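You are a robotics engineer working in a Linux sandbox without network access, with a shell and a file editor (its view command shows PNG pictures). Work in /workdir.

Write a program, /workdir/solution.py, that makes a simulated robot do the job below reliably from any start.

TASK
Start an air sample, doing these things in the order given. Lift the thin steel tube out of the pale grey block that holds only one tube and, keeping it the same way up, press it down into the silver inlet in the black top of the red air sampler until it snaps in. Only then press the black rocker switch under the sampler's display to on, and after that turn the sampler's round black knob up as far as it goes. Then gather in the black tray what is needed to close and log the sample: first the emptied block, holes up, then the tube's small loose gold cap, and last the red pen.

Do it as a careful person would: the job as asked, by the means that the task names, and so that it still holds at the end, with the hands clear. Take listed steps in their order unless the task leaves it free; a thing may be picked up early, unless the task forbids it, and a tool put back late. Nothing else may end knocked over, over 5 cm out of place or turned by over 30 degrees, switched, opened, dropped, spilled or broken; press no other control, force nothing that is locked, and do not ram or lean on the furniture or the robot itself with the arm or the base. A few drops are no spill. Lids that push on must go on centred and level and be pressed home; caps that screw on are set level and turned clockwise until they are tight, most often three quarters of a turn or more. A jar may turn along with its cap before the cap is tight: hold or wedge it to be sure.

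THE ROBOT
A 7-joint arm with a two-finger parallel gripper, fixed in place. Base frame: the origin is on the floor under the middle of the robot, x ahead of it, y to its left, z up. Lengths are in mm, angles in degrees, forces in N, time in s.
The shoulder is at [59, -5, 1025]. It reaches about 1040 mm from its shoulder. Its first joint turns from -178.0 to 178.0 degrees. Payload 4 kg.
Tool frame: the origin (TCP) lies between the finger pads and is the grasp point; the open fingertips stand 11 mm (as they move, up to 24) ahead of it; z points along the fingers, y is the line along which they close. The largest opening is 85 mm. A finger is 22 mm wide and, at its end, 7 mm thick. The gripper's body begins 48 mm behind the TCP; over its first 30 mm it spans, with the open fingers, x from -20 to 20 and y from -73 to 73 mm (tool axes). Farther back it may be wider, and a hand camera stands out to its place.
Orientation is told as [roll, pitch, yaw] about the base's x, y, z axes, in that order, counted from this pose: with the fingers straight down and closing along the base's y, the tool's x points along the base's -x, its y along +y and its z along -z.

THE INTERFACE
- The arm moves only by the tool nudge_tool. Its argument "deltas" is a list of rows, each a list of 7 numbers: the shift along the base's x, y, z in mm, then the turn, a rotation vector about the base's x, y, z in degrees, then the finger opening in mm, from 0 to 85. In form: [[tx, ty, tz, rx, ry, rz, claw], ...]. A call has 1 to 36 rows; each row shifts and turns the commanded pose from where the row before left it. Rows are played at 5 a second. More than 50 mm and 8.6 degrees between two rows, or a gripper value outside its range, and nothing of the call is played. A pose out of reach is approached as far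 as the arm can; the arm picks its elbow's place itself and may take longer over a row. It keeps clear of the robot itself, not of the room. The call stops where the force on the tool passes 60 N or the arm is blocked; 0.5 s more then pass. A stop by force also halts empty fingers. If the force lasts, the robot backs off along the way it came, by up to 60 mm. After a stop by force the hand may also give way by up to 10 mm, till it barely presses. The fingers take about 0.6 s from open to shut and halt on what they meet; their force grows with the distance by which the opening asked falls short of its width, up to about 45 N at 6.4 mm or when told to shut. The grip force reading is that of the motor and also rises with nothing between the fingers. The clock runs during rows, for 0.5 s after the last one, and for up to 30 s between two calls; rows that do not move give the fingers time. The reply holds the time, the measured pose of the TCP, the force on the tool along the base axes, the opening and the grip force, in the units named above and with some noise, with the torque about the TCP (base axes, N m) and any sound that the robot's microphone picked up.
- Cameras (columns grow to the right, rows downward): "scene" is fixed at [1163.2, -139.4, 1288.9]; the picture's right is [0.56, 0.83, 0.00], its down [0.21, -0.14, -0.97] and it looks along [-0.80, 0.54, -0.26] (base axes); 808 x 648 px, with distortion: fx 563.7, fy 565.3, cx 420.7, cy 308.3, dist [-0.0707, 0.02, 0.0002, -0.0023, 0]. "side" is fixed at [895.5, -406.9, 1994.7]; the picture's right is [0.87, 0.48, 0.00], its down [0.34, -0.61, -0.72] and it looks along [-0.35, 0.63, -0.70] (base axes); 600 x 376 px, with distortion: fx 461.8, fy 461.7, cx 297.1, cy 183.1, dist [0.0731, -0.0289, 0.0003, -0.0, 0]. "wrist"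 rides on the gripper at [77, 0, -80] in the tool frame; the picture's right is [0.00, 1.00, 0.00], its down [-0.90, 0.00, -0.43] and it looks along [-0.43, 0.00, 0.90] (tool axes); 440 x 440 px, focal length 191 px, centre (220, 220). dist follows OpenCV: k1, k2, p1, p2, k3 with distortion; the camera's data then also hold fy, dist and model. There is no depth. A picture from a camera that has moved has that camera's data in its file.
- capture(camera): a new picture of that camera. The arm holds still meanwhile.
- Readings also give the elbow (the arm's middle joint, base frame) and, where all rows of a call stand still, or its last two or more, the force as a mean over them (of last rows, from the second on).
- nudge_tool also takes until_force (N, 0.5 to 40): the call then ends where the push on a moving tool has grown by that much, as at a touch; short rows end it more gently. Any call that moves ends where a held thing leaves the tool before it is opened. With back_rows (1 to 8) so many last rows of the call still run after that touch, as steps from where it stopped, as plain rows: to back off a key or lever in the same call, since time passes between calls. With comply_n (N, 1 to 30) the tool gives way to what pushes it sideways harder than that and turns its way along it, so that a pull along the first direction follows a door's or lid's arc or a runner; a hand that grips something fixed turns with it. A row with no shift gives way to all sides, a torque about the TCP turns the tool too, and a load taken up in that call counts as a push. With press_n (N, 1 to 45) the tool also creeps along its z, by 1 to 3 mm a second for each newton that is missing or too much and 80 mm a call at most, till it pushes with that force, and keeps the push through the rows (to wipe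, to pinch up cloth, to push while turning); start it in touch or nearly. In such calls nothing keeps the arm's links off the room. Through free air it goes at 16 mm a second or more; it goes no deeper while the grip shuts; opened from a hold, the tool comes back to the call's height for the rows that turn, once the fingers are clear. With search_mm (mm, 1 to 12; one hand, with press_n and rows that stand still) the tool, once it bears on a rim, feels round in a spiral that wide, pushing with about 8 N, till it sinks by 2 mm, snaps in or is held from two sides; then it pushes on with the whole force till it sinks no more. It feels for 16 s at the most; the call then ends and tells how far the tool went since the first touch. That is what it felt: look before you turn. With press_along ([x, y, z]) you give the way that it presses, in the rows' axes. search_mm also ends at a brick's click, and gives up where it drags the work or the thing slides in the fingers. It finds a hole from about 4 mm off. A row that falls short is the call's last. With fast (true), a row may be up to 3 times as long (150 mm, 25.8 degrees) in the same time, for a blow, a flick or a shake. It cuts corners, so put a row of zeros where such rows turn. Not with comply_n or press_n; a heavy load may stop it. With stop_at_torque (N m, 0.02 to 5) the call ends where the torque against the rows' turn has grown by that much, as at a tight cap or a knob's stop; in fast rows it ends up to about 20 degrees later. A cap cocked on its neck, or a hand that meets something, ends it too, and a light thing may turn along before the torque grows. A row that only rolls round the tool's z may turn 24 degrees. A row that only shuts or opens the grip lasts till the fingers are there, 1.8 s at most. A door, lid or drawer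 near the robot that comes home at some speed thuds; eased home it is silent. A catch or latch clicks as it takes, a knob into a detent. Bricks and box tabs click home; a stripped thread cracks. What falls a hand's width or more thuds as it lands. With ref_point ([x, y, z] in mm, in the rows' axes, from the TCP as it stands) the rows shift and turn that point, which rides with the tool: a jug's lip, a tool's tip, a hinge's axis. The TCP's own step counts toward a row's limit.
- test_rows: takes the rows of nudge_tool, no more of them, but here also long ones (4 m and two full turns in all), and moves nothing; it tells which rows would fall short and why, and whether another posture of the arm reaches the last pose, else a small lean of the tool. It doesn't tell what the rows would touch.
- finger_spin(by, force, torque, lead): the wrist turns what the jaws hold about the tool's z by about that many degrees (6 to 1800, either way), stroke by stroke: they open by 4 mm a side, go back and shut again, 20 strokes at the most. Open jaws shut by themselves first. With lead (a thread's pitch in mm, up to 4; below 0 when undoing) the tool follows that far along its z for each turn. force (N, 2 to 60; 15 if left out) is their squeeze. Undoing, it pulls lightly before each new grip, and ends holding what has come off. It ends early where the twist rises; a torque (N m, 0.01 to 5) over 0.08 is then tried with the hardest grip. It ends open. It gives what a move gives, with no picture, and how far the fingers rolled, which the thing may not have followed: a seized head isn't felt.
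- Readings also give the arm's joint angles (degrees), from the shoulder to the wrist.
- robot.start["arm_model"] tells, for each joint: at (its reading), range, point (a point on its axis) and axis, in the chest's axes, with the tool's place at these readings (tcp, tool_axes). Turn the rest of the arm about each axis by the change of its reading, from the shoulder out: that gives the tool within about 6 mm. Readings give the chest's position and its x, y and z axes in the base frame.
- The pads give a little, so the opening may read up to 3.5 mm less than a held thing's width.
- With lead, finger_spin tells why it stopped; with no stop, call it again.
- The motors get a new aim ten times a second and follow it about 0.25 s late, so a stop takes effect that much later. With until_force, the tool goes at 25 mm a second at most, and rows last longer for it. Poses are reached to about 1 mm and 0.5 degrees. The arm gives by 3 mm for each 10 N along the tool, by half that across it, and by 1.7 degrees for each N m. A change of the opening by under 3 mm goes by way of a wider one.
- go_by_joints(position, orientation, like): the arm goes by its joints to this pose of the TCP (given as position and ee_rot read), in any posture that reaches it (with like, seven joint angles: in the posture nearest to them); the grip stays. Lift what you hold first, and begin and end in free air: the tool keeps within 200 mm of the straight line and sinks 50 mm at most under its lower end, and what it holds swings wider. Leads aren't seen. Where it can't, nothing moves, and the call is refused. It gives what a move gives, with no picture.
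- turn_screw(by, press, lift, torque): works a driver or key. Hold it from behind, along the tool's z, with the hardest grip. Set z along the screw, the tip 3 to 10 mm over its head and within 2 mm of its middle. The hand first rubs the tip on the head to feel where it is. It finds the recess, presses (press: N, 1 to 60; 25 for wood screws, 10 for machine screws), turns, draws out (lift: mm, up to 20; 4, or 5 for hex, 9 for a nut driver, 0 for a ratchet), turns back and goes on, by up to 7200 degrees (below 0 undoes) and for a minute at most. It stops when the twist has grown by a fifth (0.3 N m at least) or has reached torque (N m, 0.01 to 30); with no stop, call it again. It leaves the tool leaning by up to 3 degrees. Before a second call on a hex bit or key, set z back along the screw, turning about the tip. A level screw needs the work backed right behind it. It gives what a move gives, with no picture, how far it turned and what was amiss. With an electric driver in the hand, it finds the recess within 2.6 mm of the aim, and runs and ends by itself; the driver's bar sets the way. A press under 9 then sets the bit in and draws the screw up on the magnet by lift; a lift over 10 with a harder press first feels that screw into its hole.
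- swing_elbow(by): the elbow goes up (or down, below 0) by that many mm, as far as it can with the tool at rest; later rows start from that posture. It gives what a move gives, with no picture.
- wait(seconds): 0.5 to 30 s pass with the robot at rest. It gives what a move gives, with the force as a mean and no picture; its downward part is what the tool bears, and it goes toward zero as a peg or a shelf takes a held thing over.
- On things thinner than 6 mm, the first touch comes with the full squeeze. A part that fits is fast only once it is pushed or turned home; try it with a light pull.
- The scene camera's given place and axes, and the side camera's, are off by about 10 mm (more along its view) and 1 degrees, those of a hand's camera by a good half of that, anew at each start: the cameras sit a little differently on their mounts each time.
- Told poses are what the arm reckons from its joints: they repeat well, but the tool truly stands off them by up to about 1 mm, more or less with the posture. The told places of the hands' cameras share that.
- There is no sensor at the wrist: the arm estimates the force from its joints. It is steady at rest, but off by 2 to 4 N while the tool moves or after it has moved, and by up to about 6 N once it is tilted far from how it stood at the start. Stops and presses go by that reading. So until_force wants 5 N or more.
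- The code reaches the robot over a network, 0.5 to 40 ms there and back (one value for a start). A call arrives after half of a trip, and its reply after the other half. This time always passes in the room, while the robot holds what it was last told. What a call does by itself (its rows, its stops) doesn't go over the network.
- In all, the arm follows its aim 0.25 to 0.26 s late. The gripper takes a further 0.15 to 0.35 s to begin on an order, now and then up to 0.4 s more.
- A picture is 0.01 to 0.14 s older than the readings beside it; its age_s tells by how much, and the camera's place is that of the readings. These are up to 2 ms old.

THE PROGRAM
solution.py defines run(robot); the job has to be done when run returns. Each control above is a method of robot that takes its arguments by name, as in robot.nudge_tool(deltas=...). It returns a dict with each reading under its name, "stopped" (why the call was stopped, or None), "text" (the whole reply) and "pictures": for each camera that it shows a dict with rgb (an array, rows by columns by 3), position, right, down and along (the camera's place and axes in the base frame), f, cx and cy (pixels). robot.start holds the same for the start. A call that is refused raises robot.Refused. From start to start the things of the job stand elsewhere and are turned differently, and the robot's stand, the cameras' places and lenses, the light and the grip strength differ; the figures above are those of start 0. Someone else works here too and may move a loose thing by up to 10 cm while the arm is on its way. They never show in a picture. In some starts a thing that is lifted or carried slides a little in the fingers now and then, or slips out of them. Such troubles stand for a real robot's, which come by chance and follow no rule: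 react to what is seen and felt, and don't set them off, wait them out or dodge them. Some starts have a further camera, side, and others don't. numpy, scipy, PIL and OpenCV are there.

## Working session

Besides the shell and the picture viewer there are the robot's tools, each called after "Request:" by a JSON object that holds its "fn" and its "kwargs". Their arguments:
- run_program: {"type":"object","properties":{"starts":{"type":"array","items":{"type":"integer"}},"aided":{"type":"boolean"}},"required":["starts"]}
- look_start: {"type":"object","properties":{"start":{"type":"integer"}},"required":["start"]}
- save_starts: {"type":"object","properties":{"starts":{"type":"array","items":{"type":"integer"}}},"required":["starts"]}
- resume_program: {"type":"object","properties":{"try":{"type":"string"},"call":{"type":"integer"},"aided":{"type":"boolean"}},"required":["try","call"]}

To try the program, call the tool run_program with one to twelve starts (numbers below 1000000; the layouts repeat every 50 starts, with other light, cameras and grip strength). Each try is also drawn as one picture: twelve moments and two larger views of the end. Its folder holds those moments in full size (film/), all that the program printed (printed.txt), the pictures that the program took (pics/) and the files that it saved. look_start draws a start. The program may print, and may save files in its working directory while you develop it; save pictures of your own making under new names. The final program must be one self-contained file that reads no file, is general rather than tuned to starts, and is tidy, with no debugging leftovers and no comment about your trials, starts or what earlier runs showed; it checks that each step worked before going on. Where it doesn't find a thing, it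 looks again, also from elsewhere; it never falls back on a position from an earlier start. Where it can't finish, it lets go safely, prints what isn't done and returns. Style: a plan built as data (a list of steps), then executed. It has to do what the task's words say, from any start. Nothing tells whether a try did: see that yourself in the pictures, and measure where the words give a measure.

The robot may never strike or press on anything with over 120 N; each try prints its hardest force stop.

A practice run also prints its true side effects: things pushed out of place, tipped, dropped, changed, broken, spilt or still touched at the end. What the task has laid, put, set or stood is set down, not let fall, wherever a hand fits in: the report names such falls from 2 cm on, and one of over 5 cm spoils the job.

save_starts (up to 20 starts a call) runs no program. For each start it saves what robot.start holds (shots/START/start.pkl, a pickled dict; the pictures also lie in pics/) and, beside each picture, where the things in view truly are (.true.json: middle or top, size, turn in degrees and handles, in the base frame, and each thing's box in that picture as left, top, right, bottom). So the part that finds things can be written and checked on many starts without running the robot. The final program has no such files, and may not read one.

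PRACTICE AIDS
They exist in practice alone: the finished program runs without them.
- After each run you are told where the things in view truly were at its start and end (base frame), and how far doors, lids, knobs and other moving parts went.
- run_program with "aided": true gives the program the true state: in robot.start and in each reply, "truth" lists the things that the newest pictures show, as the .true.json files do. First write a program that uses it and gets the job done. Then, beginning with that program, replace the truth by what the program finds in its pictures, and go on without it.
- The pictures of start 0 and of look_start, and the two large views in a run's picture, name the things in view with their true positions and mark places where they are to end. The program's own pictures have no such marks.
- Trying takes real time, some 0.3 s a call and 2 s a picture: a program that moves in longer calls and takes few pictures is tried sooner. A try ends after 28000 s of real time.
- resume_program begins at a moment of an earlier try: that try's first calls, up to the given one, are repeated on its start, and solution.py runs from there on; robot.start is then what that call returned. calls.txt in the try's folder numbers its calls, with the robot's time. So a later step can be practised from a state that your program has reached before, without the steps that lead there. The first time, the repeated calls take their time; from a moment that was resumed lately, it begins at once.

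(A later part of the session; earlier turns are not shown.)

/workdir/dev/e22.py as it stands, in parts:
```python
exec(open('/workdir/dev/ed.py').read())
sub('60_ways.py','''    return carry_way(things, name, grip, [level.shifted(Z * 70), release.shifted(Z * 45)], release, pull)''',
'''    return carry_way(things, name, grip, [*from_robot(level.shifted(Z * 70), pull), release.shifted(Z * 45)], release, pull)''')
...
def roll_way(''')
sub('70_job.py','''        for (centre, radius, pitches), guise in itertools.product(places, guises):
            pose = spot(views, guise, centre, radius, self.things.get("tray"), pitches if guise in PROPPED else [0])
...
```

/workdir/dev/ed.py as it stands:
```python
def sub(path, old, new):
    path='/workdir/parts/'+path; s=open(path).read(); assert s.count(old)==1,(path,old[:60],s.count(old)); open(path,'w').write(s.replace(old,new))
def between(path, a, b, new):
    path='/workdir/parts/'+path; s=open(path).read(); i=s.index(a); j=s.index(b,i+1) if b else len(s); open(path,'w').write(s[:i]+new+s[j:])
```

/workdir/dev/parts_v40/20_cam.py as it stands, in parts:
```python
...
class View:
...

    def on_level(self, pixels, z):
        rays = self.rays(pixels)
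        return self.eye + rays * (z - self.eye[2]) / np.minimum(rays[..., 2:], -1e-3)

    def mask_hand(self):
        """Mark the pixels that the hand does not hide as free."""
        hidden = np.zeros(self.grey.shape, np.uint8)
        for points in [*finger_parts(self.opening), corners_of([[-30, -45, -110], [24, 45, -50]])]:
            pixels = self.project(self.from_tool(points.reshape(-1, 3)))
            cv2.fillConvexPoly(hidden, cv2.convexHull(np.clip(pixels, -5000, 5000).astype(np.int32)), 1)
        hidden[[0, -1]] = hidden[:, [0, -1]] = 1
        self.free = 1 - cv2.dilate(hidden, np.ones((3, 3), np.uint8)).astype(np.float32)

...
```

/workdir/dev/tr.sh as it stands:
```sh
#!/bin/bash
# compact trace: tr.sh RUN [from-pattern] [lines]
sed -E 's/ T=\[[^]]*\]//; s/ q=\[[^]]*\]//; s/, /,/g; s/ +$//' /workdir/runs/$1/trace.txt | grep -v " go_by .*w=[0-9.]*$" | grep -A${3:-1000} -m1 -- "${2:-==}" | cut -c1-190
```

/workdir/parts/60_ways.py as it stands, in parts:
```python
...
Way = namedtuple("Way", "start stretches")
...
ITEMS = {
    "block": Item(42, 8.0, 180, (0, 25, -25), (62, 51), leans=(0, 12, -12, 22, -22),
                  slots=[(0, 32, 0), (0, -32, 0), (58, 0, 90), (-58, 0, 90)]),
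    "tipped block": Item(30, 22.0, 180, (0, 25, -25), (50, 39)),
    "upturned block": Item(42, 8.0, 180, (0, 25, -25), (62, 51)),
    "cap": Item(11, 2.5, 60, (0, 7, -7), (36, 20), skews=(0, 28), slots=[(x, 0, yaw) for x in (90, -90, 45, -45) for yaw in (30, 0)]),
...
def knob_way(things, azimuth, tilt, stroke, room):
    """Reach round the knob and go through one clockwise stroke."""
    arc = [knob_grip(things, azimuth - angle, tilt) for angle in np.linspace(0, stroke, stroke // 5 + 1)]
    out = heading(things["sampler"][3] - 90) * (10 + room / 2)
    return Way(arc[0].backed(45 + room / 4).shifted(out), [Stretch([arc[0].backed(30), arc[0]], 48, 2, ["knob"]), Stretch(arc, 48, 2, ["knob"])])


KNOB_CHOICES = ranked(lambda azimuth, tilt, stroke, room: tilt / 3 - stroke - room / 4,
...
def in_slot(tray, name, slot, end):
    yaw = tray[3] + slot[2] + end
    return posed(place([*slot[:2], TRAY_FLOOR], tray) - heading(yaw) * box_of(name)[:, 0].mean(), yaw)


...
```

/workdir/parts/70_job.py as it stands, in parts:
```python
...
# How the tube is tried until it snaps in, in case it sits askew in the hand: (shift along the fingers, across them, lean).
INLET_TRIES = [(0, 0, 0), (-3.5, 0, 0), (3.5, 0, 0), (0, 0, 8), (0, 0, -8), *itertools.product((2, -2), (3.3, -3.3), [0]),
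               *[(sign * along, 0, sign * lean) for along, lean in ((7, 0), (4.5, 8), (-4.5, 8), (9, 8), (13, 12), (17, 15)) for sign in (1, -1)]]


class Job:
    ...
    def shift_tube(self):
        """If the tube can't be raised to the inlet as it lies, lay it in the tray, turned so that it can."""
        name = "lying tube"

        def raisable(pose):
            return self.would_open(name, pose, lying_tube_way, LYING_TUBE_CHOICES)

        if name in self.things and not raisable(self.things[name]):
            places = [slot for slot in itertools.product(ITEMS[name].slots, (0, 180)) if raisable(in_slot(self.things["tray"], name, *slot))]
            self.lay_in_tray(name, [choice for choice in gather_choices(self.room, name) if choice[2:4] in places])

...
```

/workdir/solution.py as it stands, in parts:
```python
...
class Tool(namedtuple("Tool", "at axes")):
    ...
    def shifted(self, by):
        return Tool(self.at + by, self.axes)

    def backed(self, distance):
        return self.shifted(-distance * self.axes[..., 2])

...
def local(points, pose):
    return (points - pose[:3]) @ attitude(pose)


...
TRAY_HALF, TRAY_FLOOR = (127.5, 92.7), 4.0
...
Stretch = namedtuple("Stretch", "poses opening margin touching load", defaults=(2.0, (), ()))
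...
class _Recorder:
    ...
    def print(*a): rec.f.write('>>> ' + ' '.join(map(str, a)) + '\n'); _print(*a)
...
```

```bash
cd /workdir && cat build.sh && ./build.sh final && awk 'length>140 {print FILENAME": "FNR": "length}' solution.py; python - <<'EOF'
import re,ast
s=open('/workdir/solution.py').read()
t=ast.parse(s)
names=set()
for n in ast.walk(t):
    if isinstance(n,(ast.FunctionDef,ast.ClassDef)): names.add(n.name)
for n in t.body:
    if isinstance(n,ast.Assign):
        for x in ast.walk(n.targets[0]):
            if isinstance(x,ast.Name): names.add(x.id)
for n in sorted(names):
    if len(re.findall(r'\b'+re.escape(n)+r'\b',s))<2: print('unused',n)
print(max(len(l) for l in s.splitlines()), len(s.splitlines()))
EOF
grep -n "#" solution.py | cut -c1-170; grep -n -A3 -B3 "^# -----" solution.py | head -80
```

```text
#!/bin/bash
cd /workdir; cat parts/[0-9]*.py > solution.py
[ "$1" = final ] || cat dev/devtail.py >> solution.py
python -m pyflakes solution.py 2>/dev/null; python -c "import ast;ast.parse(open('solution.py').read())"; wc -l solution.py
1716 solution.py
solution.py: 1055: 145
solution.py: 1231: 146
solution.py: 1519: 141
unused on_level
unused run
146 1716
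26:# ---------------------------------------------------------------- geometry
166:# ---------------------------------------------------------------- the hand and its camera
331:# ---------------------------------------------------------------- the things, and finding them
346:# edges: rows of (point, along, toward the bright side, side from which it shows) in the thing's frame;
347:# channel and contrast: the picture in which they show, and how strongly; share: how many of them have to match;
348:# cell, step and period: the grid of places and turns that is scanned.
421:# Which figures of a pose a fit may change.
514:# For things whose outline is the same when turned round: the evidence that a pose is the right way round.
527:# Shapes that are easily mistaken; in a wide search they count only where their landmark shows.
535:    overhanging = name == "lying tube" and near[2] > BENCH + 20  # and so partly seen against a pale ground
565:# ---------------------------------------------------------------- keeping clear
571:# part: (the thing it belongs to, upright prisms as (x, y, half x, half y, corner radius, bottom, top) in its frame)
589:# Above each height over the bench, how far from the robot the room is taken to be free; the last three hold only
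590:# once the sampler has been found.
592:# How far to each side of the line from the robot to a thing the bench is taken to be free of other tall things.
595:# A piece of a planned path: tool poses, the fingers' opening, the least clearance, the parts that may be
596:# touched, and points (tool frame) of what is held.
705:# ---------------------------------------------------------------- the arm
900:# ---------------------------------------------------------------- ways to handle the things
901:#
902:# A way is a start pose and the stretches that follow it, worked out from the things' poses and a few choices.
903:# The lists of choices hold the easiest first.
909:# height: of the fingertips above the thing's underside; period: of its symmetry; spots: where along it it may be
910:# gripped; leans and skews: how far the hand may be turned off it, about a level and an upright axis, since it lines
911:# up with the fingers; slots: its possible places in the tray, as (x, y, yaw).
1127:    end_first = 90 * np.argmax(np.abs(local(pose[:3], tray)[:2]) - TRAY_HALF)  # the block is steadiest crossing the rim so
1221:# ---------------------------------------------------------------- the job
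1224:# The heights of the things on top of which a small thing may come to rest.
1226:# The guises of each thing that is carried; those that may come to rest propped on one end, and at what pitches.
1229:# How the tube is tried until it snaps in, in case it sits askew in the hand: (shift along the fingers, across them, lean).
1241:        self.doubted = {}  # things that have to be found anew, with the place round which to look
1242:        self.starts = []  # where the ways began that the hand has taken
1243:        self.load, self.way_back = None, []  # what the hand carries, and the poses that lead back to its place
1245:    # Seeing
1357:    # Handling
1382:        if name == "lying tube":  # so thin that the fingertips have to rest on the surface
1581:    # The steps
1624:        clicked = "click" in arm.sounds[heard:]  # a click on the way back is that of the rocker falling back to off
23-    """The arm can't get at a thing."""
24-
25-
26:# ---------------------------------------------------------------- geometry
27-
28-X, Y, Z = np.eye(3)
29-FINGERS_DOWN = np.diag([-1.0, 1.0, -1.0])
--
163-    return moved
164-
165-
166:# ---------------------------------------------------------------- the hand and its camera
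167-
168-CAMERA_AT = np.array([77.0, 0.0, -80.0])
169-CAMERA_AXES = turn(Y, -25.5) @ turn(Z, 90)
--
328-    return mount
329-
330-
331:# ---------------------------------------------------------------- the things, and finding them
332-
333-BENCH = 852.0
334-SAMPLER_HALF, SAMPLER_HEIGHT = np.array([99.2, 69.7]), 340.0
--
562-    return wrap(-bearing(along)) + 90
563-
564-
565:# ---------------------------------------------------------------- keeping clear
566-
567-SHOULDER = np.array([60.0, 0.0, 1025.0])
568-UPPER_ARM, FOREARM, HAND = 420.8, 314.3, 309.4
--
702-    return bool(np.all(gaps >= wanted))
703-
704-
705:# ---------------------------------------------------------------- the arm
706-
707-class Chain:
708-    """The arm's kinematics, to rehearse moves before they are made."""
--
897-        return False
898-
899-
900:# ---------------------------------------------------------------- ways to handle the things
901-#
902-# A way is a start pose and the stretches that follow it, worked out from the things' poses and a few choices.
903-# The lists of choices hold the easiest first.
--
1218-    return [Tool(pose[:3] + Z * height, aim(outward(pose) + aside, tilt)).backed(distance) for aside, tilt, distance in stations]
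1219-
1220-
1221:# ---------------------------------------------------------------- the job
1222-
1223-BENCH_MIDDLE, BENCH_SPAN = np.array([400.0, 220.0, BENCH]), 680
1224-# The heights of the things on top of which a small thing may come to rest.
```

```bash
cd /workdir && cat > dev/e23.py <<'EOF'
exec(open('/workdir/dev/ed.py').read())
between('20_cam.py','    def on_level(','    def mask_hand(','')
sub('60_ways.py','''    return Way(arc[0].backed(45 + room / 4).shifted(out), [Stretch([arc[0].backed(30), arc[0]], 48, 2, ["knob"]), Stretch(arc, 48, 2, ["knob"])])''',
'''    return Way(arc[0].backed(45 + room / 4).shifted(out), [
        Stretch([arc[0].backed(30), arc[0]], 48, 2, ["knob"]),
        Stretch(arc, 48, 2, ["knob"])])''')
sub('70_job.py','''INLET_TRIES = [(0, 0, 0), (-3.5, 0, 0), (3.5, 0, 0), (0, 0, 8), (0, 0, -8), *itertools.product((2, -2), (3.3, -3.3), [0]),
               *[(sign * along, 0, sign * lean) for along, lean in ((7, 0), (4.5, 8), (-4.5, 8), (9, 8), (13, 12), (17, 15)) for sign in (1, -1)]]''',
'''INLET_TRIES = [(0, 0, 0), (-3.5, 0, 0), (3.5, 0, 0), (0, 0, 8), (0, 0, -8), *itertools.product((2, -2), (3.3, -3.3), [0]),
               *[(sign * along, 0, sign * lean)
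                 for along, lean in ((7, 0), (4.5, 8), (-4.5, 8), (9, 8), (13, 12), (17, 15)) for sign in (1, -1)]]''')
sub('70_job.py','''            places = [slot for slot in itertools.product(ITEMS[name].slots, (0, 180)) if raisable(in_slot(self.things["tray"], name, *slot))]
''','''            tray = self.things["tray"]
            places = [slot for slot in itertools.product(ITEMS[name].slots, (0, 180)) if raisable(in_slot(tray, name, *slot))]
''')
sub('60_ways.py','''    end_first = 90 * np.argmax(np.abs(local(pose[:3], tray)[:2]) - TRAY_HALF)  # the block is steadiest crossing the rim so
''','''    end_first = 90 * np.argmax(np.abs(local(pose[:3], tray)[:2]) - TRAY_HALF)  # the yaw at which it crosses the rim lengthwise
''')
EOF
python dev/e23.py; ./build.sh final; awk 'length>140 {print FILENAME": "FNR": "length}' solution.py; ./build.sh
```

```text
1716 solution.py
1754 solution.py
```

Request:
{"fn": "run_program", "kwargs": {"starts": [186,187,188,189,137,138,139,200,201,202,203,204]}}

```text
start 186: the program ran to its end; ended at 285 s after 151 calls; force stops 0; side effects: none; picture: runs/044_start186/film.png
truly, at the start (base frame, mm): air sampler middle [509.0, 682.0, 1025.0], turned 16.0 degrees; sampler switch middle [487.0, 581.0, 1026.0], turned to -11.0 degrees (shut -11.0, open 11.0); flow knob middle [574.0, 603.0, 1026.0], turned to -0.0 degrees (shut 0.0, open 180.0); tube block middle [250.0, 640.0, 867.0], turned -57.0 degrees; black tray top [665.0, 117.0, 854.0], turned -32.0 degrees; tube cap middle [262.0, 516.0, 858.0], turned -45.0 degrees; pen middle [386.0, 462.0, 857.0], turned -51.0 degrees; black tray middle [665.0, 117.0, 877.0], turned -32.0 degrees
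truly, at the end (base frame, mm): air sampler middle [511.0, 682.0, 1025.0], turned 16.0 degrees; sampler switch middle [489.0, 580.0, 1027.0], turned to 11.0 degrees (shut -11.0, open 11.0); flow knob middle [576.0, 603.0, 1026.0], turned to 180.0 degrees (shut 0.0, open 180.0); tube block middle [648.0, 91.0, 871.0], turned -31.0 degrees; black tray top [665.0, 117.0, 854.0], turned -32.0 degrees; tube cap middle [587.0, 167.0, 862.0], turned -57.0 degrees; pen middle [686.0, 151.0, 861.0], turned -32.0 degrees
truly, parts that move: sampler switch turns from -11 (shut) to 11 (open) degrees: -11 at the start, -11 to 11 on the way, 11 at the end; flow knob turns from 0 (shut) to 180 (open) degrees: -0 at the start, -0 to 180 on the way, 180 at the end; record drawer slides from 0 (shut) to 360 (open) mm: 0 at the start, 0 to 0 on the way, 0 at the end; sample drawer slides from 0 (shut) to 360 (open) mm: 0 at the start, 0 to 0 on the way, 0 at the end; lab balance tare button slides from 0 (shut) to 2 (open) mm: -0 at the start, -0 to -0 on the way, -0 at the end; safety drawer slides from 0 (shut) to 360 (open) mm: 0 at the start, 0 to 0 on the way, 0 at the end; lab balance side door slides from 0 (shut) to 108 (open) mm: 0 at the start, 0 to 0 on the way, 0 at the end
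The job is done.

start 187: the program ran to its end; ended at 272 s after 150 calls; force stops 0; side effects: none; picture: runs/044_start187/film.png
truly, at the start (base frame, mm): air sampler middle [662.0, 149.0, 1025.0], turned -76.0 degrees; sampler switch middle [561.0, 176.0, 1026.0], turned to -11.0 degrees (shut -11.0, open 11.0); flow knob middle [580.0, 88.0, 1026.0], turned to -0.0 degrees (shut 0.0, open 180.0); tube block middle [428.0, 458.0, 867.0], turned -39.0 degrees; black tray top [486.0, -269.0, 854.0], turned -4.0 degrees; tube cap middle [500.0, 230.0, 858.0], turned -90.0 degrees; pen middle [390.0, -20.0, 857.0], turned -89.0 degrees; black tray middle [486.0, -269.0, 877.0], turned -4.0 degrees; petri dish middle [690.0, -90.0, 859.0], turned -90.0 degrees; safety drawer middle [543.0, -245.0, 719.0], slid to 0.0 (shut 0.0, open 360.0)
truly, at the end (base frame, mm): air sampler middle [662.0, 149.0, 1025.0], turned -76.0 degrees; sampler switch middle [561.0, 176.0, 1027.0], turned to 11.0 degrees (shut -11.0, open 11.0); flow knob middle [580.0, 87.0, 1026.0], turned to 180.0 degrees (shut 0.0, open 180.0); tube block middle [428.0, -264.0, 871.0], turned -95.0 degrees; black tray top [486.0, -269.0, 854.0], turned -4.0 degrees; tube cap middle [576.0, -276.0, 862.0], turned -125.0 degrees; pen middle [500.0, -271.0, 861.0], turned -94.0 degrees; sorbent tube middle [647.0, 145.0, 1246.0], turned -60.0 degrees
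truly, parts that move: sampler switch turns from -11 (shut) to 11 (open) degrees: -11 at the start, -11 to 11 on the way, 11 at the end; flow knob turns from 0 (shut) to 180 (open) degrees: -0 at the start, -0 to 180 on the way, 180 at the end; safety drawer slides from 0 (shut) to 360 (open) mm: 0 at the start, 0 to 0 on the way, 0 at the end; record drawer slides from 0 (shut) to 360 (open) mm: 0 at the start, 0 to 0 on the way, 0 at the end; sample drawer slides from 0 (shut) to 360 (open) mm: 0 at the start, 0 to 0 on the way, 0 at the end; lab balance tare button slides from 0 (shut) to 2 (open) mm: -0 at the start, -0 to -0 on the way, -0 at the end; lab balance side door slides from 0 (shut) to 108 (open) mm: 0 at the start, 0 to 0 on the way, 0 at the end; cloth drawer slides from 0 (shut) to 360 (open) mm: 0 at the start, 0 to 0 on the way, 0 at the end
put the cap in the tray: the way is no longer open
The job is done.

start 188: the program ran to its end; ended at 454 s after 226 calls; force stops 0; side effects: none; picture: runs/044_start188/film.png
truly, at the start (base frame, mm): air sampler middle [727.0, 164.0, 1025.0], turned 63.0 degrees; sampler switch middle [786.0, 78.0, 1026.0], turned to -11.0 degrees (shut -11.0, open 11.0); flow knob middle [829.0, 157.0, 1026.0], turned to -0.0 degrees (shut 0.0, open 180.0); tube block middle [465.0, 547.0, 867.0], turned 15.0 degrees; black tray top [448.0, -192.0, 854.0], turned -69.0 degrees; tube cap middle [450.0, 180.0, 858.0], turned -90.0 degrees; pen middle [409.0, 91.0, 857.0], turned 114.0 degrees; black tray middle [448.0, -192.0, 877.0], turned -69.0 degrees; petri dish middle [640.0, -140.0, 859.0], turned -90.0 degrees; ink pad middle [820.0, -80.0, 860.0], turned -90.0 degrees
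truly, at the end (base frame, mm): air sampler middle [731.0, 161.0, 1025.0], turned 63.0 degrees; sampler switch middle [790.0, 75.0, 1027.0], turned to 11.0 degrees (shut -11.0, open 11.0); flow knob middle [833.0, 154.0, 1026.0], turned to 180.0 degrees (shut 0.0, open 180.0); tube block middle [418.0, -199.0, 871.0], turned -68.0 degrees; black tray top [448.0, -192.0, 854.0], turned -69.0 degrees; tube cap middle [481.0, -274.0, 862.0], turned -69.0 degrees; pen middle [487.0, -178.0, 861.0], turned 112.0 degrees; sorbent tube middle [745.0, 154.0, 1246.0], turned 35.0 degrees
truly, parts that move: sampler switch turns from -11 (shut) to 11 (open) degrees: -11 at the start, -11 to 11 on the way, 11 at the end; flow knob turns from 0 (shut) to 180 (open) degrees: -0 at the start, -0 to 180 on the way, 180 at the end; record drawer slides from 0 (shut) to 360 (open) mm: 0 at the start, 0 to 0 on the way, 0 at the end; lab balance tare button slides from 0 (shut) to 2 (open) mm: -0 at the start, -0 to -0 on the way, -0 at the end; lab balance side door slides from 0 (shut) to 108 (open) mm: 0 at the start, 0 to 0 on the way, 0 at the end
The job is done.

start 189: the program ran to its end; ended at 460 s after 241 calls; force stops 0; side effects: none; picture: runs/044_start189/film.png
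truly, at the start (base frame, mm): air sampler middle [780.0, 177.0, 1025.0], turned 166.0 degrees; sampler switch middle [851.0, 253.0, 1026.0], turned to -11.0 degrees (shut -11.0, open 11.0); flow knob middle [764.0, 278.0, 1026.0], turned to -0.0 degrees (shut 0.0, open 180.0); tube block middle [526.0, 504.0, 867.0], turned 15.0 degrees; black tray top [478.0, -136.0, 854.0], turned 9.0 degrees; tube cap middle [500.0, 180.0, 858.0], turned -90.0 degrees; pen middle [540.0, 61.0, 857.0], turned -176.0 degrees; black tray middle [478.0, -136.0, 877.0], turned 9.0 degrees; petri dish middle [690.0, -140.0, 859.0], turned -90.0 degrees
truly, at the end (base frame, mm): air sampler middle [778.0, 178.0, 1025.0], turned 166.0 degrees; sampler switch middle [848.0, 255.0, 1027.0], turned to 11.0 degrees (shut -11.0, open 11.0); flow knob middle [761.0, 279.0, 1026.0], turned to 180.0 degrees (shut 0.0, open 180.0); tube block middle [534.0, -126.0, 871.0], turned -80.0 degrees; black tray top [478.0, -136.0, 854.0], turned 9.0 degrees; tube cap middle [388.0, -150.0, 862.0], turned -80.0 degrees; pen middle [465.0, -140.0, 861.0], turned 100.0 degrees; black tray middle [478.0, -136.0, 877.0], turned 9.0 degrees
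truly, parts that move: sampler switch turns from -11 (shut) to 11 (open) degrees: -11 at the start, -11 to 11 on the way, 11 at the end; flow knob turns from 0 (shut) to 180 (open) degrees: -0 at the start, -0 to 180 on the way, 180 at the end; record drawer slides from 0 (shut) to 360 (open) mm: 0 at the start, 0 to 0 on the way, 0 at the end; sample drawer slides from 0 (shut) to 360 (open) mm: 0 at the start, 0 to 0 on the way, 0 at the end; safety drawer slides from 0 (shut) to 360 (open) mm: 0 at the start, 0 to 0 on the way, 0 at the end; lab balance tare button slides from 0 (shut) to 2 (open) mm: -0 at the start, -0 to -0 on the way, -0 at the end
The job is done.

start 137: the program ran to its end; ended at 272 s after 155 calls; force stops 0; side effects: none; picture: runs/044_start137/film.png
truly, at the start (base frame, mm): air sampler middle [662.0, 149.0, 1025.0], turned -76.0 degrees; sampler switch middle [561.0, 176.0, 1026.0], turned to -11.0 degrees (shut -11.0, open 11.0); flow knob middle [580.0, 88.0, 1026.0], turned to -0.0 degrees (shut 0.0, open 180.0); tube block middle [428.0, 458.0, 867.0], turned -39.0 degrees; black tray top [486.0, -269.0, 854.0], turned -4.0 degrees; tube cap middle [500.0, 230.0, 858.0], turned -90.0 degrees; pen middle [390.0, -20.0, 857.0], turned -89.0 degrees; black tray middle [486.0, -269.0, 877.0], turned -4.0 degrees; petri dish middle [690.0, -90.0, 859.0], turned -90.0 degrees; safety drawer middle [543.0, -245.0, 719.0], slid to 0.0 (shut 0.0, open 360.0)
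truly, at the end (base frame, mm): air sampler middle [662.0, 148.0, 1025.0], turned -76.0 degrees; sampler switch middle [561.0, 175.0, 1027.0], turned to 11.0 degrees (shut -11.0, open 11.0); flow knob middle [580.0, 87.0, 1026.0], turned to 180.0 degrees (shut 0.0, open 180.0); tube block middle [426.0, -266.0, 871.0], turned -94.0 degrees; black tray top [486.0, -269.0, 854.0], turned -4.0 degrees; tube cap middle [574.0, -276.0, 862.0], turned -122.0 degrees; pen middle [498.0, -271.0, 861.0], turned -94.0 degrees; sorbent tube middle [647.0, 145.0, 1246.0], turned -60.0 degrees
truly, parts that move: sampler switch turns from -11 (shut) to 11 (open) degrees: -11 at the start, -11 to 11 on the way, 11 at the end; flow knob turns from 0 (shut) to 180 (open) degrees: -0 at the start, -0 to 180 on the way, 180 at the end; safety drawer slides from 0 (shut) to 360 (open) mm: 0 at the start, 0 to 0 on the way, 0 at the end; sample drawer slides from 0 (shut) to 360 (open) mm: 0 at the start, 0 to 0 on the way, 0 at the end; record drawer slides from 0 (shut) to 360 (open) mm: 0 at the start, 0 to 0 on the way, 0 at the end; lab balance tare button slides from 0 (shut) to 2 (open) mm: -0 at the start, -0 to -0 on the way, -0 at the end; lab balance side door slides from 0 (shut) to 108 (open) mm: 0 at the start, 0 to 0 on the way, 0 at the end; cloth drawer slides from 0 (shut) to 360 (open) mm: 0 at the start, 0 to 0 on the way, 0 at the end
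put the cap in the tray: the way is no longer open
put the cap in the tray: the way is no longer open
The job is done.

start 138: the program ran to its end; ended at 867 s after 649 calls; force stops 0; side effects: none; picture: runs/044_start138/film.png
truly, at the start (base frame, mm): air sampler middle [727.0, 164.0, 1025.0], turned 63.0 degrees; sampler switch middle [786.0, 78.0, 1026.0], turned to -11.0 degrees (shut -11.0, open 11.0); flow knob middle [829.0, 157.0, 1026.0], turned to -0.0 degrees (shut 0.0, open 180.0); tube block middle [465.0, 547.0, 867.0], turned 15.0 degrees; black tray top [448.0, -192.0, 854.0], turned -69.0 degrees; tube cap middle [450.0, 180.0, 858.0], turned -90.0 degrees; pen middle [409.0, 91.0, 857.0], turned 114.0 degrees; black tray middle [448.0, -192.0, 877.0], turned -69.0 degrees; petri dish middle [640.0, -140.0, 859.0], turned -90.0 degrees; ink pad middle [820.0, -80.0, 860.0], turned -90.0 degrees
truly, at the end (base frame, mm): air sampler middle [720.0, 158.0, 1025.0], turned 64.0 degrees; sampler switch middle [780.0, 73.0, 1027.0], turned to 11.0 degrees (shut -11.0, open 11.0); flow knob middle [822.0, 152.0, 1026.0], turned to 180.0 degrees (shut 0.0, open 180.0); tube block middle [418.0, -203.0, 871.0], turned -69.0 degrees; black tray top [448.0, -192.0, 854.0], turned -69.0 degrees; tube cap middle [413.0, -107.0, 862.0], turned -96.0 degrees; pen middle [486.0, -178.0, 861.0], turned 112.0 degrees; sorbent tube middle [734.0, 151.0, 1246.0], turned 54.0 degrees
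truly, parts that move: sampler switch turns from -11 (shut) to 11 (open) degrees: -11 at the start, -11 to 11 on the way, 11 at the end; flow knob turns from 0 (shut) to 180 (open) degrees: -0 at the start, -0 to 180 on the way, 180 at the end; record drawer slides from 0 (shut) to 360 (open) mm: 0 at the start, 0 to 0 on the way, 0 at the end; sample drawer slides from 0 (shut) to 360 (open) mm: 0 at the start, 0 to 0 on the way, 0 at the end; lab balance side door slides from 0 (shut) to 108 (open) mm: 0 at the start, 0 to 0 on the way, 0 at the end; lab balance tare button slides from 0 (shut) to 2 (open) mm: -0 at the start, -0 to -0 on the way, -0 at the end
find the things: not found: cap
find the things: not found: cap
find the things: not found: cap
find the things: not found: cap
find the things: not found: cap
find the things: not found: cap
find the things: not found: cap
find the things: not found: cap
The job is done.

start 139: the program ran to its end; ended at 459 s after 239 calls; force stops 0; side effects: none; picture: runs/044_start139/film.png
truly, at the start (base frame, mm): air sampler middle [780.0, 177.0, 1025.0], turned 166.0 degrees; sampler switch middle [851.0, 253.0, 1026.0], turned to -11.0 degrees (shut -11.0, open 11.0); flow knob middle [764.0, 278.0, 1026.0], turned to -0.0 degrees (shut 0.0, open 180.0); tube block middle [526.0, 504.0, 867.0], turned 15.0 degrees; black tray top [478.0, -136.0, 854.0], turned 9.0 degrees; tube cap middle [500.0, 180.0, 858.0], turned -90.0 degrees; pen middle [540.0, 61.0, 857.0], turned -176.0 degrees; black tray middle [478.0, -136.0, 877.0], turned 9.0 degrees; petri dish middle [690.0, -140.0, 859.0], turned -90.0 degrees
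truly, at the end (base frame, mm): air sampler middle [782.0, 179.0, 1025.0], turned 166.0 degrees; sampler switch middle [852.0, 256.0, 1027.0], turned to 11.0 degrees (shut -11.0, open 11.0); flow knob middle [765.0, 280.0, 1026.0], turned to 180.0 degrees (shut 0.0, open 180.0); tube block middle [535.0, -127.0, 871.0], turned -80.0 degrees; black tray top [478.0, -136.0, 854.0], turned 9.0 degrees; pen middle [463.0, -140.0, 861.0], turned 99.0 degrees; black tray middle [478.0, -136.0, 877.0], turned 9.0 degrees
truly, parts that move: sampler switch turns from -11 (shut) to 11 (open) degrees: -11 at the start, -11 to 11 on the way, 11 at the end; flow knob turns from 0 (shut) to 180 (open) degrees: -0 at the start, -0 to 180 on the way, 180 at the end; record drawer slides from 0 (shut) to 360 (open) mm: 0 at the start, 0 to 0 on the way, 0 at the end; sample drawer slides from 0 (shut) to 360 (open) mm: 0 at the start, 0 to 0 on the way, 0 at the end; lab balance tare button slides from 0 (shut) to 2 (open) mm: -0 at the start, -0 to -0 on the way, -0 at the end; lab balance side door slides from 0 (shut) to 108 (open) mm: 0 at the start, 0 to 0 on the way, 0 at the end; safety drawer slides from 0 (shut) to 360 (open) mm: 0 at the start, 0 to 0 on the way, 0 at the end
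The job is done.

start 200: the program ran to its end; ended at 310 s after 173 calls; force stops 0; side effects: none; picture: runs/044_start200/film.png
truly, at the start (base frame, mm): air sampler middle [541.0, 667.0, 1025.0], turned -21.0 degrees; sampler switch middle [461.0, 600.0, 1026.0], turned to -11.0 degrees (shut -11.0, open 11.0); flow knob middle [544.0, 565.0, 1026.0], turned to -0.0 degrees (shut 0.0, open 180.0); tube block middle [307.0, 624.0, 867.0], turned -103.0 degrees; black tray top [587.0, 211.0, 854.0], turned -56.0 degrees; tube cap middle [297.0, 481.0, 858.0], turned -45.0 degrees; pen middle [364.0, 320.0, 857.0], turned 51.0 degrees; black tray middle [587.0, 211.0, 877.0], turned -56.0 degrees
truly, at the end (base frame, mm): air sampler middle [541.0, 667.0, 1025.0], turned -21.0 degrees; sampler switch middle [461.0, 600.0, 1027.0], turned to 11.0 degrees (shut -11.0, open 11.0); flow knob middle [544.0, 564.0, 1026.0], turned to 180.0 degrees (shut 0.0, open 180.0); tube block middle [560.0, 193.0, 871.0], turned -56.0 degrees; black tray top [587.0, 211.0, 854.0], turned -56.0 degrees; tube cap middle [539.0, 285.0, 862.0], turned 6.0 degrees; pen middle [621.0, 232.0, 861.0], turned 124.0 degrees
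truly, parts that move: sampler switch turns from -11 (shut) to 11 (open) degrees: -11 at the start, -11 to 11 on the way, 11 at the end; flow knob turns from 0 (shut) to 180 (open) degrees: -0 at the start, -0 to 180 on the way, 180 at the end; lab balance tare button slides from 0 (shut) to 2 (open) mm: -0 at the start, -0 to -0 on the way, -0 at the end; record drawer slides from 0 (shut) to 360 (open) mm: 0 at the start, 0 to 0 on the way, 0 at the end; safety drawer slides from 0 (shut) to 360 (open) mm: 0 at the start, 0 to 0 on the way, 0 at the end; lab balance side door slides from 0 (shut) to 108 (open) mm: 0 at the start, 0 to 0 on the way, 0 at the end
put the pen in the tray: the pen is not where it was
The job is done.

start 201: the program ran to its end; ended at 510 s after 263 calls; force stops 0; side effects: none; picture: runs/044_start201/film.png
truly, at the start (base frame, mm): air sampler middle [523.0, 645.0, 1025.0], turned -161.0 degrees; sampler switch middle [541.0, 748.0, 1026.0], turned to -11.0 degrees (shut -11.0, open 11.0); flow knob middle [455.0, 721.0, 1026.0], turned to -0.0 degrees (shut 0.0, open 180.0); tube block middle [175.0, 687.0, 867.0], turned 21.0 degrees; black tray top [544.0, 247.0, 854.0], turned -45.0 degrees; tube cap middle [297.0, 481.0, 858.0], turned -45.0 degrees; pen middle [416.0, 482.0, 857.0], turned 121.0 degrees; black tray middle [544.0, 247.0, 877.0], turned -45.0 degrees
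truly, at the end (base frame, mm): air sampler middle [529.0, 645.0, 1025.0], turned -152.0 degrees; sampler switch middle [531.0, 749.0, 1027.0], turned to 11.0 degrees (shut -11.0, open 11.0); flow knob middle [450.0, 709.0, 1026.0], turned to 179.8 degrees (shut 0.0, open 180.0); tube block middle [522.0, 227.0, 871.0], turned -45.0 degrees; black tray top [545.0, 248.0, 854.0], turned -45.0 degrees; pen middle [571.0, 275.0, 861.0], turned 135.0 degrees
truly, parts that move: sampler switch turns from -11 (shut) to 11 (open) degrees: -11 at the start, -11 to 11 on the way, 11 at the end; flow knob turns from 0 (shut) to 180 (open) degrees: -0 at the start, -0 to 180 on the way, 179.8 at the end; lab balance tare button slides from 0 (shut) to 2 (open) mm: -0 at the start, -0 to -0 on the way, -0 at the end
The job is done.

start 202: the program ran to its end; ended at 455 s after 256 calls; force stops 0; side effects: none; picture: runs/044_start202/film.png
truly, at the start (base frame, mm): air sampler middle [475.0, 678.0, 1025.0], turned 20.0 degrees; sampler switch middle [460.0, 575.0, 1026.0], turned to -11.0 degrees (shut -11.0, open 11.0); flow knob middle [545.0, 604.0, 1026.0], turned to -0.0 degrees (shut 0.0, open 180.0); tube block middle [55.0, 700.0, 867.0], turned -146.0 degrees; black tray top [558.0, 83.0, 854.0], turned 138.0 degrees; tube cap middle [226.0, 481.0, 858.0], turned -45.0 degrees; pen middle [344.0, 441.0, 857.0], turned -39.0 degrees; black tray middle [558.0, 83.0, 877.0], turned 138.0 degrees
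truly, at the end (base frame, mm): air sampler middle [475.0, 678.0, 1025.0], turned 20.0 degrees; sampler switch middle [460.0, 575.0, 1027.0], turned to 11.0 degrees (shut -11.0, open 11.0); flow knob middle [545.0, 604.0, 1026.0], turned to 180.0 degrees (shut 0.0, open 180.0); tube block middle [535.0, 59.0, 871.0], turned 138.0 degrees; black tray top [558.0, 83.0, 854.0], turned 138.0 degrees; tube cap middle [488.0, 142.0, 862.0], turned -57.0 degrees; pen middle [581.0, 110.0, 861.0], turned -42.0 degrees
truly, parts that move: sampler switch turns from -11 (shut) to 11 (open) degrees: -11 at the start, -11 to 11 on the way, 11 at the end; flow knob turns from 0 (shut) to 180 (open) degrees: -0 at the start, -0 to 180 on the way, 180 at the end; sample drawer slides from 0 (shut) to 360 (open) mm: 0 at the start, 0 to 0 on the way, 0 at the end; record drawer slides from 0 (shut) to 360 (open) mm: 0 at the start, 0 to 0 on the way, 0 at the end; safety drawer slides from 0 (shut) to 360 (open) mm: 0 at the start, 0 to 0 on the way, 0 at the end; lab balance tare button slides from 0 (shut) to 2 (open) mm: -0 at the start, -0 to -0 on the way, -0 at the end; lab balance side door slides from 0 (shut) to 108 (open) mm: 0 at the start, 0 to 0 on the way, 0 at the end
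press the tube into the inlet: stopped in row 21: the held thing left the tool; the commanded pose is now the measured one
put the block in the tray: stopped in row 10: the held thing left the tool; the commanded pose is now the measured one
put the block in the tray: the block is not where it was
The job is done.

start 203: the program ran to its end; ended at 2901 s after 1673 calls; force stops 0; side effects: sorbent tube tipped; picture: runs/044_start203/film.png
truly, at the start (base frame, mm): air sampler middle [407.0, 582.0, 1025.0], turned 155.0 degrees; sampler switch middle [491.0, 644.0, 1026.0], turned to -11.0 degrees (shut -11.0, open 11.0); flow knob middle [411.0, 684.0, 1026.0], turned to -0.0 degrees (shut 0.0, open 180.0); tube block middle [28.0, 695.0, 867.0], turned 118.0 degrees; black tray top [460.0, 226.0, 854.0], turned 140.0 degrees; tube cap middle [226.0, 481.0, 858.0], turned -45.0 degrees; pen middle [300.0, 450.0, 857.0], turned -42.0 degrees; black tray middle [460.0, 226.0, 877.0], turned 140.0 degrees
truly, at the end (base frame, mm): air sampler middle [412.0, 573.0, 1025.0], turned 170.0 degrees; sampler switch middle [477.0, 654.0, 1027.0], turned to 11.0 degrees (shut -11.0, open 11.0); flow knob middle [389.0, 673.0, 1026.0], turned to 180.0 degrees (shut 0.0, open 180.0); tube block middle [461.0, 224.0, 875.0], turned 118.0 degrees; black tray top [462.0, 224.0, 854.0], turned 139.0 degrees; tube cap middle [392.0, 284.0, 862.0], turned -118.0 degrees; pen middle [421.0, 176.0, 860.0], turned -42.0 degrees
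truly, parts that move: sampler switch turns from -11 (shut) to 11 (open) degrees: -11 at the start, -11 to 11 on the way, 11 at the end; flow knob turns from 0 (shut) to 180 (open) degrees: -0 at the start, -0 to 180 on the way, 180 at the end; lab balance tare button slides from 0 (shut) to 2 (open) mm: -0 at the start, -0 to -0 on the way, -0 at the end; lab balance side door slides from 0 (shut) to 108 (open) mm: 0 at the start, 0 to 0 on the way, 0 at the end
press the tube into the inlet: stopped in row 13: the held thing left the tool; the commanded pose is now the measured one
turn the sampler back as it stood: stopped in row 13: the held thing left the tool; the commanded pose is now the measured one
put the cap in the tray: the hand met something
put the cap in the tray: stopped in row 11: the held thing left the tool; the commanded pose is now the measured one
put the pen in the tray: the pen met something above the tray
make sure that the tube is still seated: the tube does not stand in the inlet
make sure that the tube is still seated: not found: standing tube
make sure that the tube is still seated: not found: standing tube
make sure that the tube is still seated: not found: standing tube
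make sure that the tube is still seated: not found: standing tube
make sure that the tube is still seated: not found: standing tube
make sure that the tube is still seated: not found: standing tube
make sure that the tube is still seated: not found: standing tube
make sure that the tube is still seated: not found: standing tube
make sure that the tube is still seated: not found: standing tube
make sure that the tube is still seated: not found: standing tube
make sure that the tube is still seated: not found: standing tube
Not done: make sure that the tube is still seated; take the hand clear

start 204: the program ran to its end; ended at 496 s after 253 calls; force stops 0; side effects: none; picture: runs/044_start204/film.png
truly, at the start (base frame, mm): air sampler middle [457.0, 482.0, 1025.0], turned 157.0 degrees; sampler switch middle [539.0, 545.0, 1026.0], turned to -11.0 degrees (shut -11.0, open 11.0); flow knob middle [458.0, 584.0, 1026.0], turned to -0.0 degrees (shut 0.0, open 180.0); tube block middle [218.0, 598.0, 867.0], turned -60.0 degrees; black tray top [569.0, 127.0, 854.0], turned -140.0 degrees; tube cap middle [262.0, 445.0, 858.0], turned -45.0 degrees; pen middle [284.0, 351.0, 857.0], turned 65.0 degrees; black tray middle [569.0, 127.0, 877.0], turned -140.0 degrees
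truly, at the end (base frame, mm): air sampler middle [454.0, 480.0, 1025.0], turned 157.0 degrees; sampler switch middle [535.0, 545.0, 1027.0], turned to 11.0 degrees (shut -11.0, open 11.0); flow knob middle [454.0, 582.0, 1026.0], turned to 180.0 degrees (shut 0.0, open 180.0); tube block middle [524.0, 90.0, 871.0], turned -51.0 degrees; black tray top [569.0, 127.0, 854.0], turned -140.0 degrees; tube cap middle [603.0, 158.0, 862.0], turned -92.0 degrees; pen middle [579.0, 135.0, 861.0], turned -50.0 degrees
truly, parts that move: sampler switch turns from -11 (shut) to 11 (open) degrees: -11 at the start, -11 to 11 on the way, 11 at the end; flow knob turns from 0 (shut) to 180 (open) degrees: -0 at the start, -0 to 180 on the way, 180 at the end; lab balance tare button slides from 0 (shut) to 2 (open) mm: -0 at the start, -0 to -0 on the way, -0 at the end; lab balance side door slides from 0 (shut) to 108 (open) mm: 0 at the start, 0 to 0 on the way, 0 at the end
The job is done.
```

```bash
cd /workdir && dev/tr.sh 044_start203 "== turn the sampler back" 110
```

```text
== turn the sampler back as it stood
301 picture 29
310 picture 30
318 nudge 2 t=603.9 p=[448.4,527.6,1296.6] F=[-0.1,1.1,2.9] w=36.4
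-- nut_way (np.float64(-60.0),240,55,array([414.07686986,596.48561753,852.        ,155.00851873,
         0.        ,  0.        ]),90)
319 nudge 21 t=608.6 p=[423.2,597.5,1224.8] F=[0.7,1.1,1.0] w=36.4
320 nudge 12 t=611.6 p=[423.5,597.1,1212.2] F=[-0.2,2.1,2.1] w=36.4  stopped in row 12: the force on the tool changed by as much as was asked; the commanded pose now lies on the r
321 nudge 1 t=612.3 p=[425.2,596.8,1213.7] F=[0.0,1.7,0.7] w=36.4
322 nudge 2 t=613.8 p=[423.6,596.5,1213.1] F=[-1.3,-0.1,1.8] w=15.6
323 nudge 36 t=621.5 p=[402.8,586.6,1214.9] F=[4.5,0.9,0.2] w=15.6
324 nudge 36 t=629.4 p=[408.6,592.3,1213.2] F=[-5.3,-0.3,1.7] w=15.6
325 nudge 29 t=635.8 p=[410.1,579.1,1213.4] F=[-3.9,-2.8,2.2] w=15.6
326 nudge 2 t=637.5 p=[410.1,578.9,1213.4] F=[0.2,0.5,2.6] w=36.4
327 nudge 13 t=640.6 p=[364.5,522.7,1296.5] F=[-2.0,2.6,-0.2] w=36.4
333 picture 31
343 picture 32
345 nudge 7 t=673.3 p=[370.2,529.8,1307.0] F=[-0.1,1.3,-0.3] w=36.4
346 nudge 2 t=675.0 p=[371.5,529.7,1307.0] F=[0.0,0.4,0.7] w=36.4
-- nut_way (np.float64(-15.639165306369819),240,48,array([414.07686986,596.48561753,852.        ,155.00851873,
         0.        ,  0.        ]),90)
347 nudge 21 t=679.8 p=[412.6,582.7,1226.7] F=[-0.5,0.8,1.2] w=36.4
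348 nudge 12 t=682.7 p=[412.6,582.1,1213.3] F=[-0.5,1.4,4.8] w=36.4
349 nudge 1 t=683.4 p=[412.8,582.0,1214.0] F=[-0.9,1.4,0.8] w=36.4
350 nudge 2 t=685.2 p=[412.7,582.2,1215.1] F=[-2.0,1.3,0.5] w=15.6
351 nudge 29 t=688.2 p=[422.6,595.2,1217.2] F=[-1.1,1.4,0.5] w=10.0  stopped in row 13: the held thing left the tool; the commanded pose is now the measured one
>>> turn the sampler back as it stood: stopped in row 13: the held thing left the tool; the commanded pose is now the measured one
   tray=[460.5,226.6,852.0,139.6,0.0,0.0] cap=[228.1,481.6,852.0,26.3,0.0,0.0] pen=[286.8,465.4,852.0,316.4,0.0,0.0] block=[28.5,695.6,852.0,118.3,0.0,0.0] sampler=[405.6,593.7,852.0,155.0,0
== put the block in the tray
352 go_by 0 t=691.4 p=[513.4,351.1,1533.1] F=[-1.5,1.8,1.0] w=10.0 ['heard: pop,thud']
361 nudge 2 t=711.9 p=[47.1,662.0,985.1] F=[-0.3,-0.1,0.9] w=62.4
-- gather_way ('block',Grip(side=0,tilt=18,lean=0,skew=0,spot=0,opening=62),(0,32,0),0,0,44)
363 picture 33
364 nudge 22 t=718.0 p=[30.7,691.1,885.6] F=[-0.1,1.5,1.2] w=62.4
366 picture 34
367 nudge 2 t=720.9 p=[30.9,691.0,886.0] F=[0.1,1.1,2.2] w=42.0
368 nudge 3 t=722.0 p=[31.7,691.0,913.8] F=[-0.3,1.4,-0.9] w=42.0
369 nudge 25 t=727.5 p=[444.8,198.3,959.1] F=[-0.3,0.2,-0.3] w=42.0
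370 nudge 10 t=730.1 p=[444.4,199.0,913.6] F=[-0.4,0.8,0.6] w=42.0
371 nudge 18 t=732.2 p=[444.3,199.0,901.6] F=[0.1,0.2,1.3] w=42.0  stopped in row 8: the force on the tool changed by as much as was asked; the commanded pose now lies on the ro
372 nudge 2 t=733.3 p=[444.3,199.0,901.6] F=[1.4,1.5,1.7] w=55.6
373 nudge 7 t=735.2 p=[470.4,176.3,992.9] F=[0.7,1.9,-0.6] w=55.6
375 picture 35
   tray=[460.5,226.6,852.0,139.6,0.0,0.0] cap=[228.1,481.6,852.0,26.3,0.0,0.0] pen=[286.8,465.4,852.0,316.4,0.0,0.0] block=[447.0,211.4,856.0,133.3,0.0,0.0] sampler=[405.6,593.7,852.0,155.0,
== put the cap in the tray
377 nudge 17 t=741.2 p=[228.2,481.1,984.2] F=[-0.7,0.5,-0.2] w=55.6
378 nudge 2 t=742.5 p=[229.1,480.4,984.0] F=[-0.8,-0.1,-0.3] w=35.6
-- gather_way ('cap',Grip(side=0,tilt=0,lean=0,skew=0,spot=0,opening=36),(90,0,0),180,0,44)
380 picture 36
381 nudge 22 t=747.6 p=[229.0,480.2,912.5] F=[-1.6,-1.0,1.2] w=35.6  stopped in row 17: the force on the tool changed by as much as was asked; the commanded pose now lies on the r
>>> put the cap in the tray: the hand met something
382 nudge 6 t=749.3 p=[228.9,479.6,983.2] F=[-1.4,-0.8,-0.6] w=35.6
384 nudge 11 t=752.4 p=[241.5,350.1,1041.3] F=[0.5,1.9,1.5] w=35.6
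386 picture 37
390 picture 38
392 nudge 11 t=767.6 p=[226.8,481.2,983.7] F=[-1.3,-0.4,0.5] w=35.6
393 nudge 2 t=768.5 p=[227.8,480.6,983.7] F=[0.2,0.8,0.8] w=35.6
-- gather_way ('cap',Grip(side=0,tilt=0,lean=0,skew=0,spot=0,opening=36),(90,0,0),180,0,44)
395 picture 39
396 nudge 22 t=774.5 p=[227.7,480.8,877.9] F=[-1.9,0.8,1.8] w=35.6
397 nudge 2 t=775.9 p=[227.6,480.8,877.9] F=[-1.9,0.3,1.0] w=12.7
398 nudge 3 t=777.0 p=[227.6,480.3,906.5] F=[-0.7,0.3,0.2] w=12.7
399 nudge 12 t=779.6 p=[345.7,341.5,951.8] F=[-0.9,0.5,1.4] w=0.0  stopped in row 11: the held thing left the tool; the commanded pose is now the measured one
>>> put the cap in the tray: stopped in row 11: the held thing left the tool; the commanded pose is now the measured one
400 nudge 2 t=780.5 p=[344.7,342.2,951.4] F=[1.5,-0.2,0.5] w=0.0
401 nudge 2 t=781.8 p=[344.8,342.2,951.4] F=[1.1,-0.4,0.7] w=14.0
403 nudge 17 t=785.8 p=[311.0,215.1,1040.0] F=[0.2,3.2,1.2] w=14.0
405 picture 40
409 picture 41
411 nudge 6 t=799.6 p=[290.4,402.8,983.7] F=[-0.6,-0.2,0.2] w=14.0
412 nudge 2 t=800.9 p=[290.5,402.6,983.3] F=[0.1,-0.3,1.5] w=36.0
-- gather_way ('cap',Grip(side=0,tilt=0,lean=0,skew=0,spot=0,opening=36),(90,0,0),180,0,44)
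414 picture 42
415 nudge 22 t=806.9 p=[290.9,402.2,878.3] F=[-0.6,0.0,2.0] w=36.0
416 nudge 2 t=808.4 p=[290.9,402.1,878.3] F=[-1.1,-0.4,2.0] w=12.7
417 nudge 3 t=809.6 p=[291.1,402.4,906.2] F=[-0.7,0.6,0.1] w=12.7
418 nudge 12 t=812.5 p=[392.9,283.9,952.1] F=[-1.4,2.0,1.5] w=12.7
419 nudge 10 t=815.0 p=[392.5,284.0,906.3] F=[-0.6,0.8,1.6] w=12.7
420 nudge 18 t=817.9 p=[392.9,283.7,881.9] F=[0.2,0.2,2.5] w=12.7  stopped in row 12: the force on the tool changed by as much as was asked; the commanded pose now lies on the r
421 nudge 2 t=819.0 p=[392.9,283.7,881.9] F=[0.3,0.0,2.6] w=26.8
422 nudge 8 t=821.1 p=[391.7,285.5,993.8] F=[-0.8,-1.0,0.2] w=26.8
424 picture 43
   tray=[460.5,226.6,852.0,139.6,0.0,0.0] pen=[286.8,465.4,852.0,316.4,0.0,0.0] block=[447.0,211.4,856.0,133.3,0.0,0.0] sampler=[405.6,593.7,852.0,155.0,0.0,0.0] cap=[393.1,283.7,856.0,299.5
== put the pen in the tray
426 nudge 6 t=824.2 p=[296.9,456.7,983.5] F=[0.1,0.1,0.5] w=26.8
427 nudge 2 t=825.5 p=[296.5,456.8,983.2] F=[-0.9,1.3,1.7] w=32.0
-- gather_way ('pen',Grip(side=0,tilt=0,lean=0,skew=0,spot=14,opening=32),(0,-38,0),180,0,44)
429 picture 44
430 nudge 22 t=831.6 p=[294.6,456.7,877.7] F=[0.0,-0.9,1.7] w=32.0
432 picture 45
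433 nudge 2 t=834.1 p=[294.9,457.0,878.3] F=[0.4,0.2,2.3] w=10.0
434 nudge 4 t=835.5 p=[295.0,456.4,917.9] F=[-0.4,0.4,-1.5] w=10.0
435 nudge 11 t=838.2 p=[478.6,262.1,951.8] F=[-1.3,0.9,0.9] w=10.0
436 nudge 10 t=841.0 p=[479.3,261.6,911.5] F=[0.6,1.4,1.4] w=10.0  stopped in row 10: the force on the tool changed by as much as was asked; the commanded pose now lies on the r
>>> put the pen in the tray: the pen met something above the tray
437 nudge 2 t=841.9 p=[479.4,261.6,911.5] F=[1.3,1.3,2.2] w=10.0
438 nudge 23 t=855.4 p=[294.8,454.7,913.5] F=[0.9,-1.4,2.2] w=10.0
439 nudge 23 t=859.4 p=[294.6,454.9,878.0] F=[-0.9,0.3,1.8] w=10.0  stopped in row 17: the force on the tool changed by as much as was asked; the commanded pose now lies on the r
440 nudge 2 t=860.7 p=[294.6,454.8,878.0] F=[-1.2,0.5,2.2] w=24.1
441 nudge 6 t=862.4 p=[294.4,454.6,948.3] F=[0.2,0.4,0.5] w=24.1
443 nudge 15 t=866.0 p=[382.6,118.4,1040.1] F=[0.1,2.5,1.2] w=24.1
445 picture 46
449 picture 47
451 nudge 8 t=877.3 p=[369.5,105.4,1044.4] F=[-1.4,1.7,1.0] w=24.1
453 picture 48
455 nudge 8 t=880.5 p=[315.1,203.1,1045.3] F=[0.9,-0.8,0.7] w=24.1
457 picture 49
459 nudge 9 t=886.7 p=[338.0,163.1,1044.8] F=[1.8,2.1,0.3] w=24.1
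461 picture 50
463 nudge 8 t=889.9 p=[266.0,248.6,1044.9] F=[-0.8,0.4,0.6] w=24.1
465 picture 51
```

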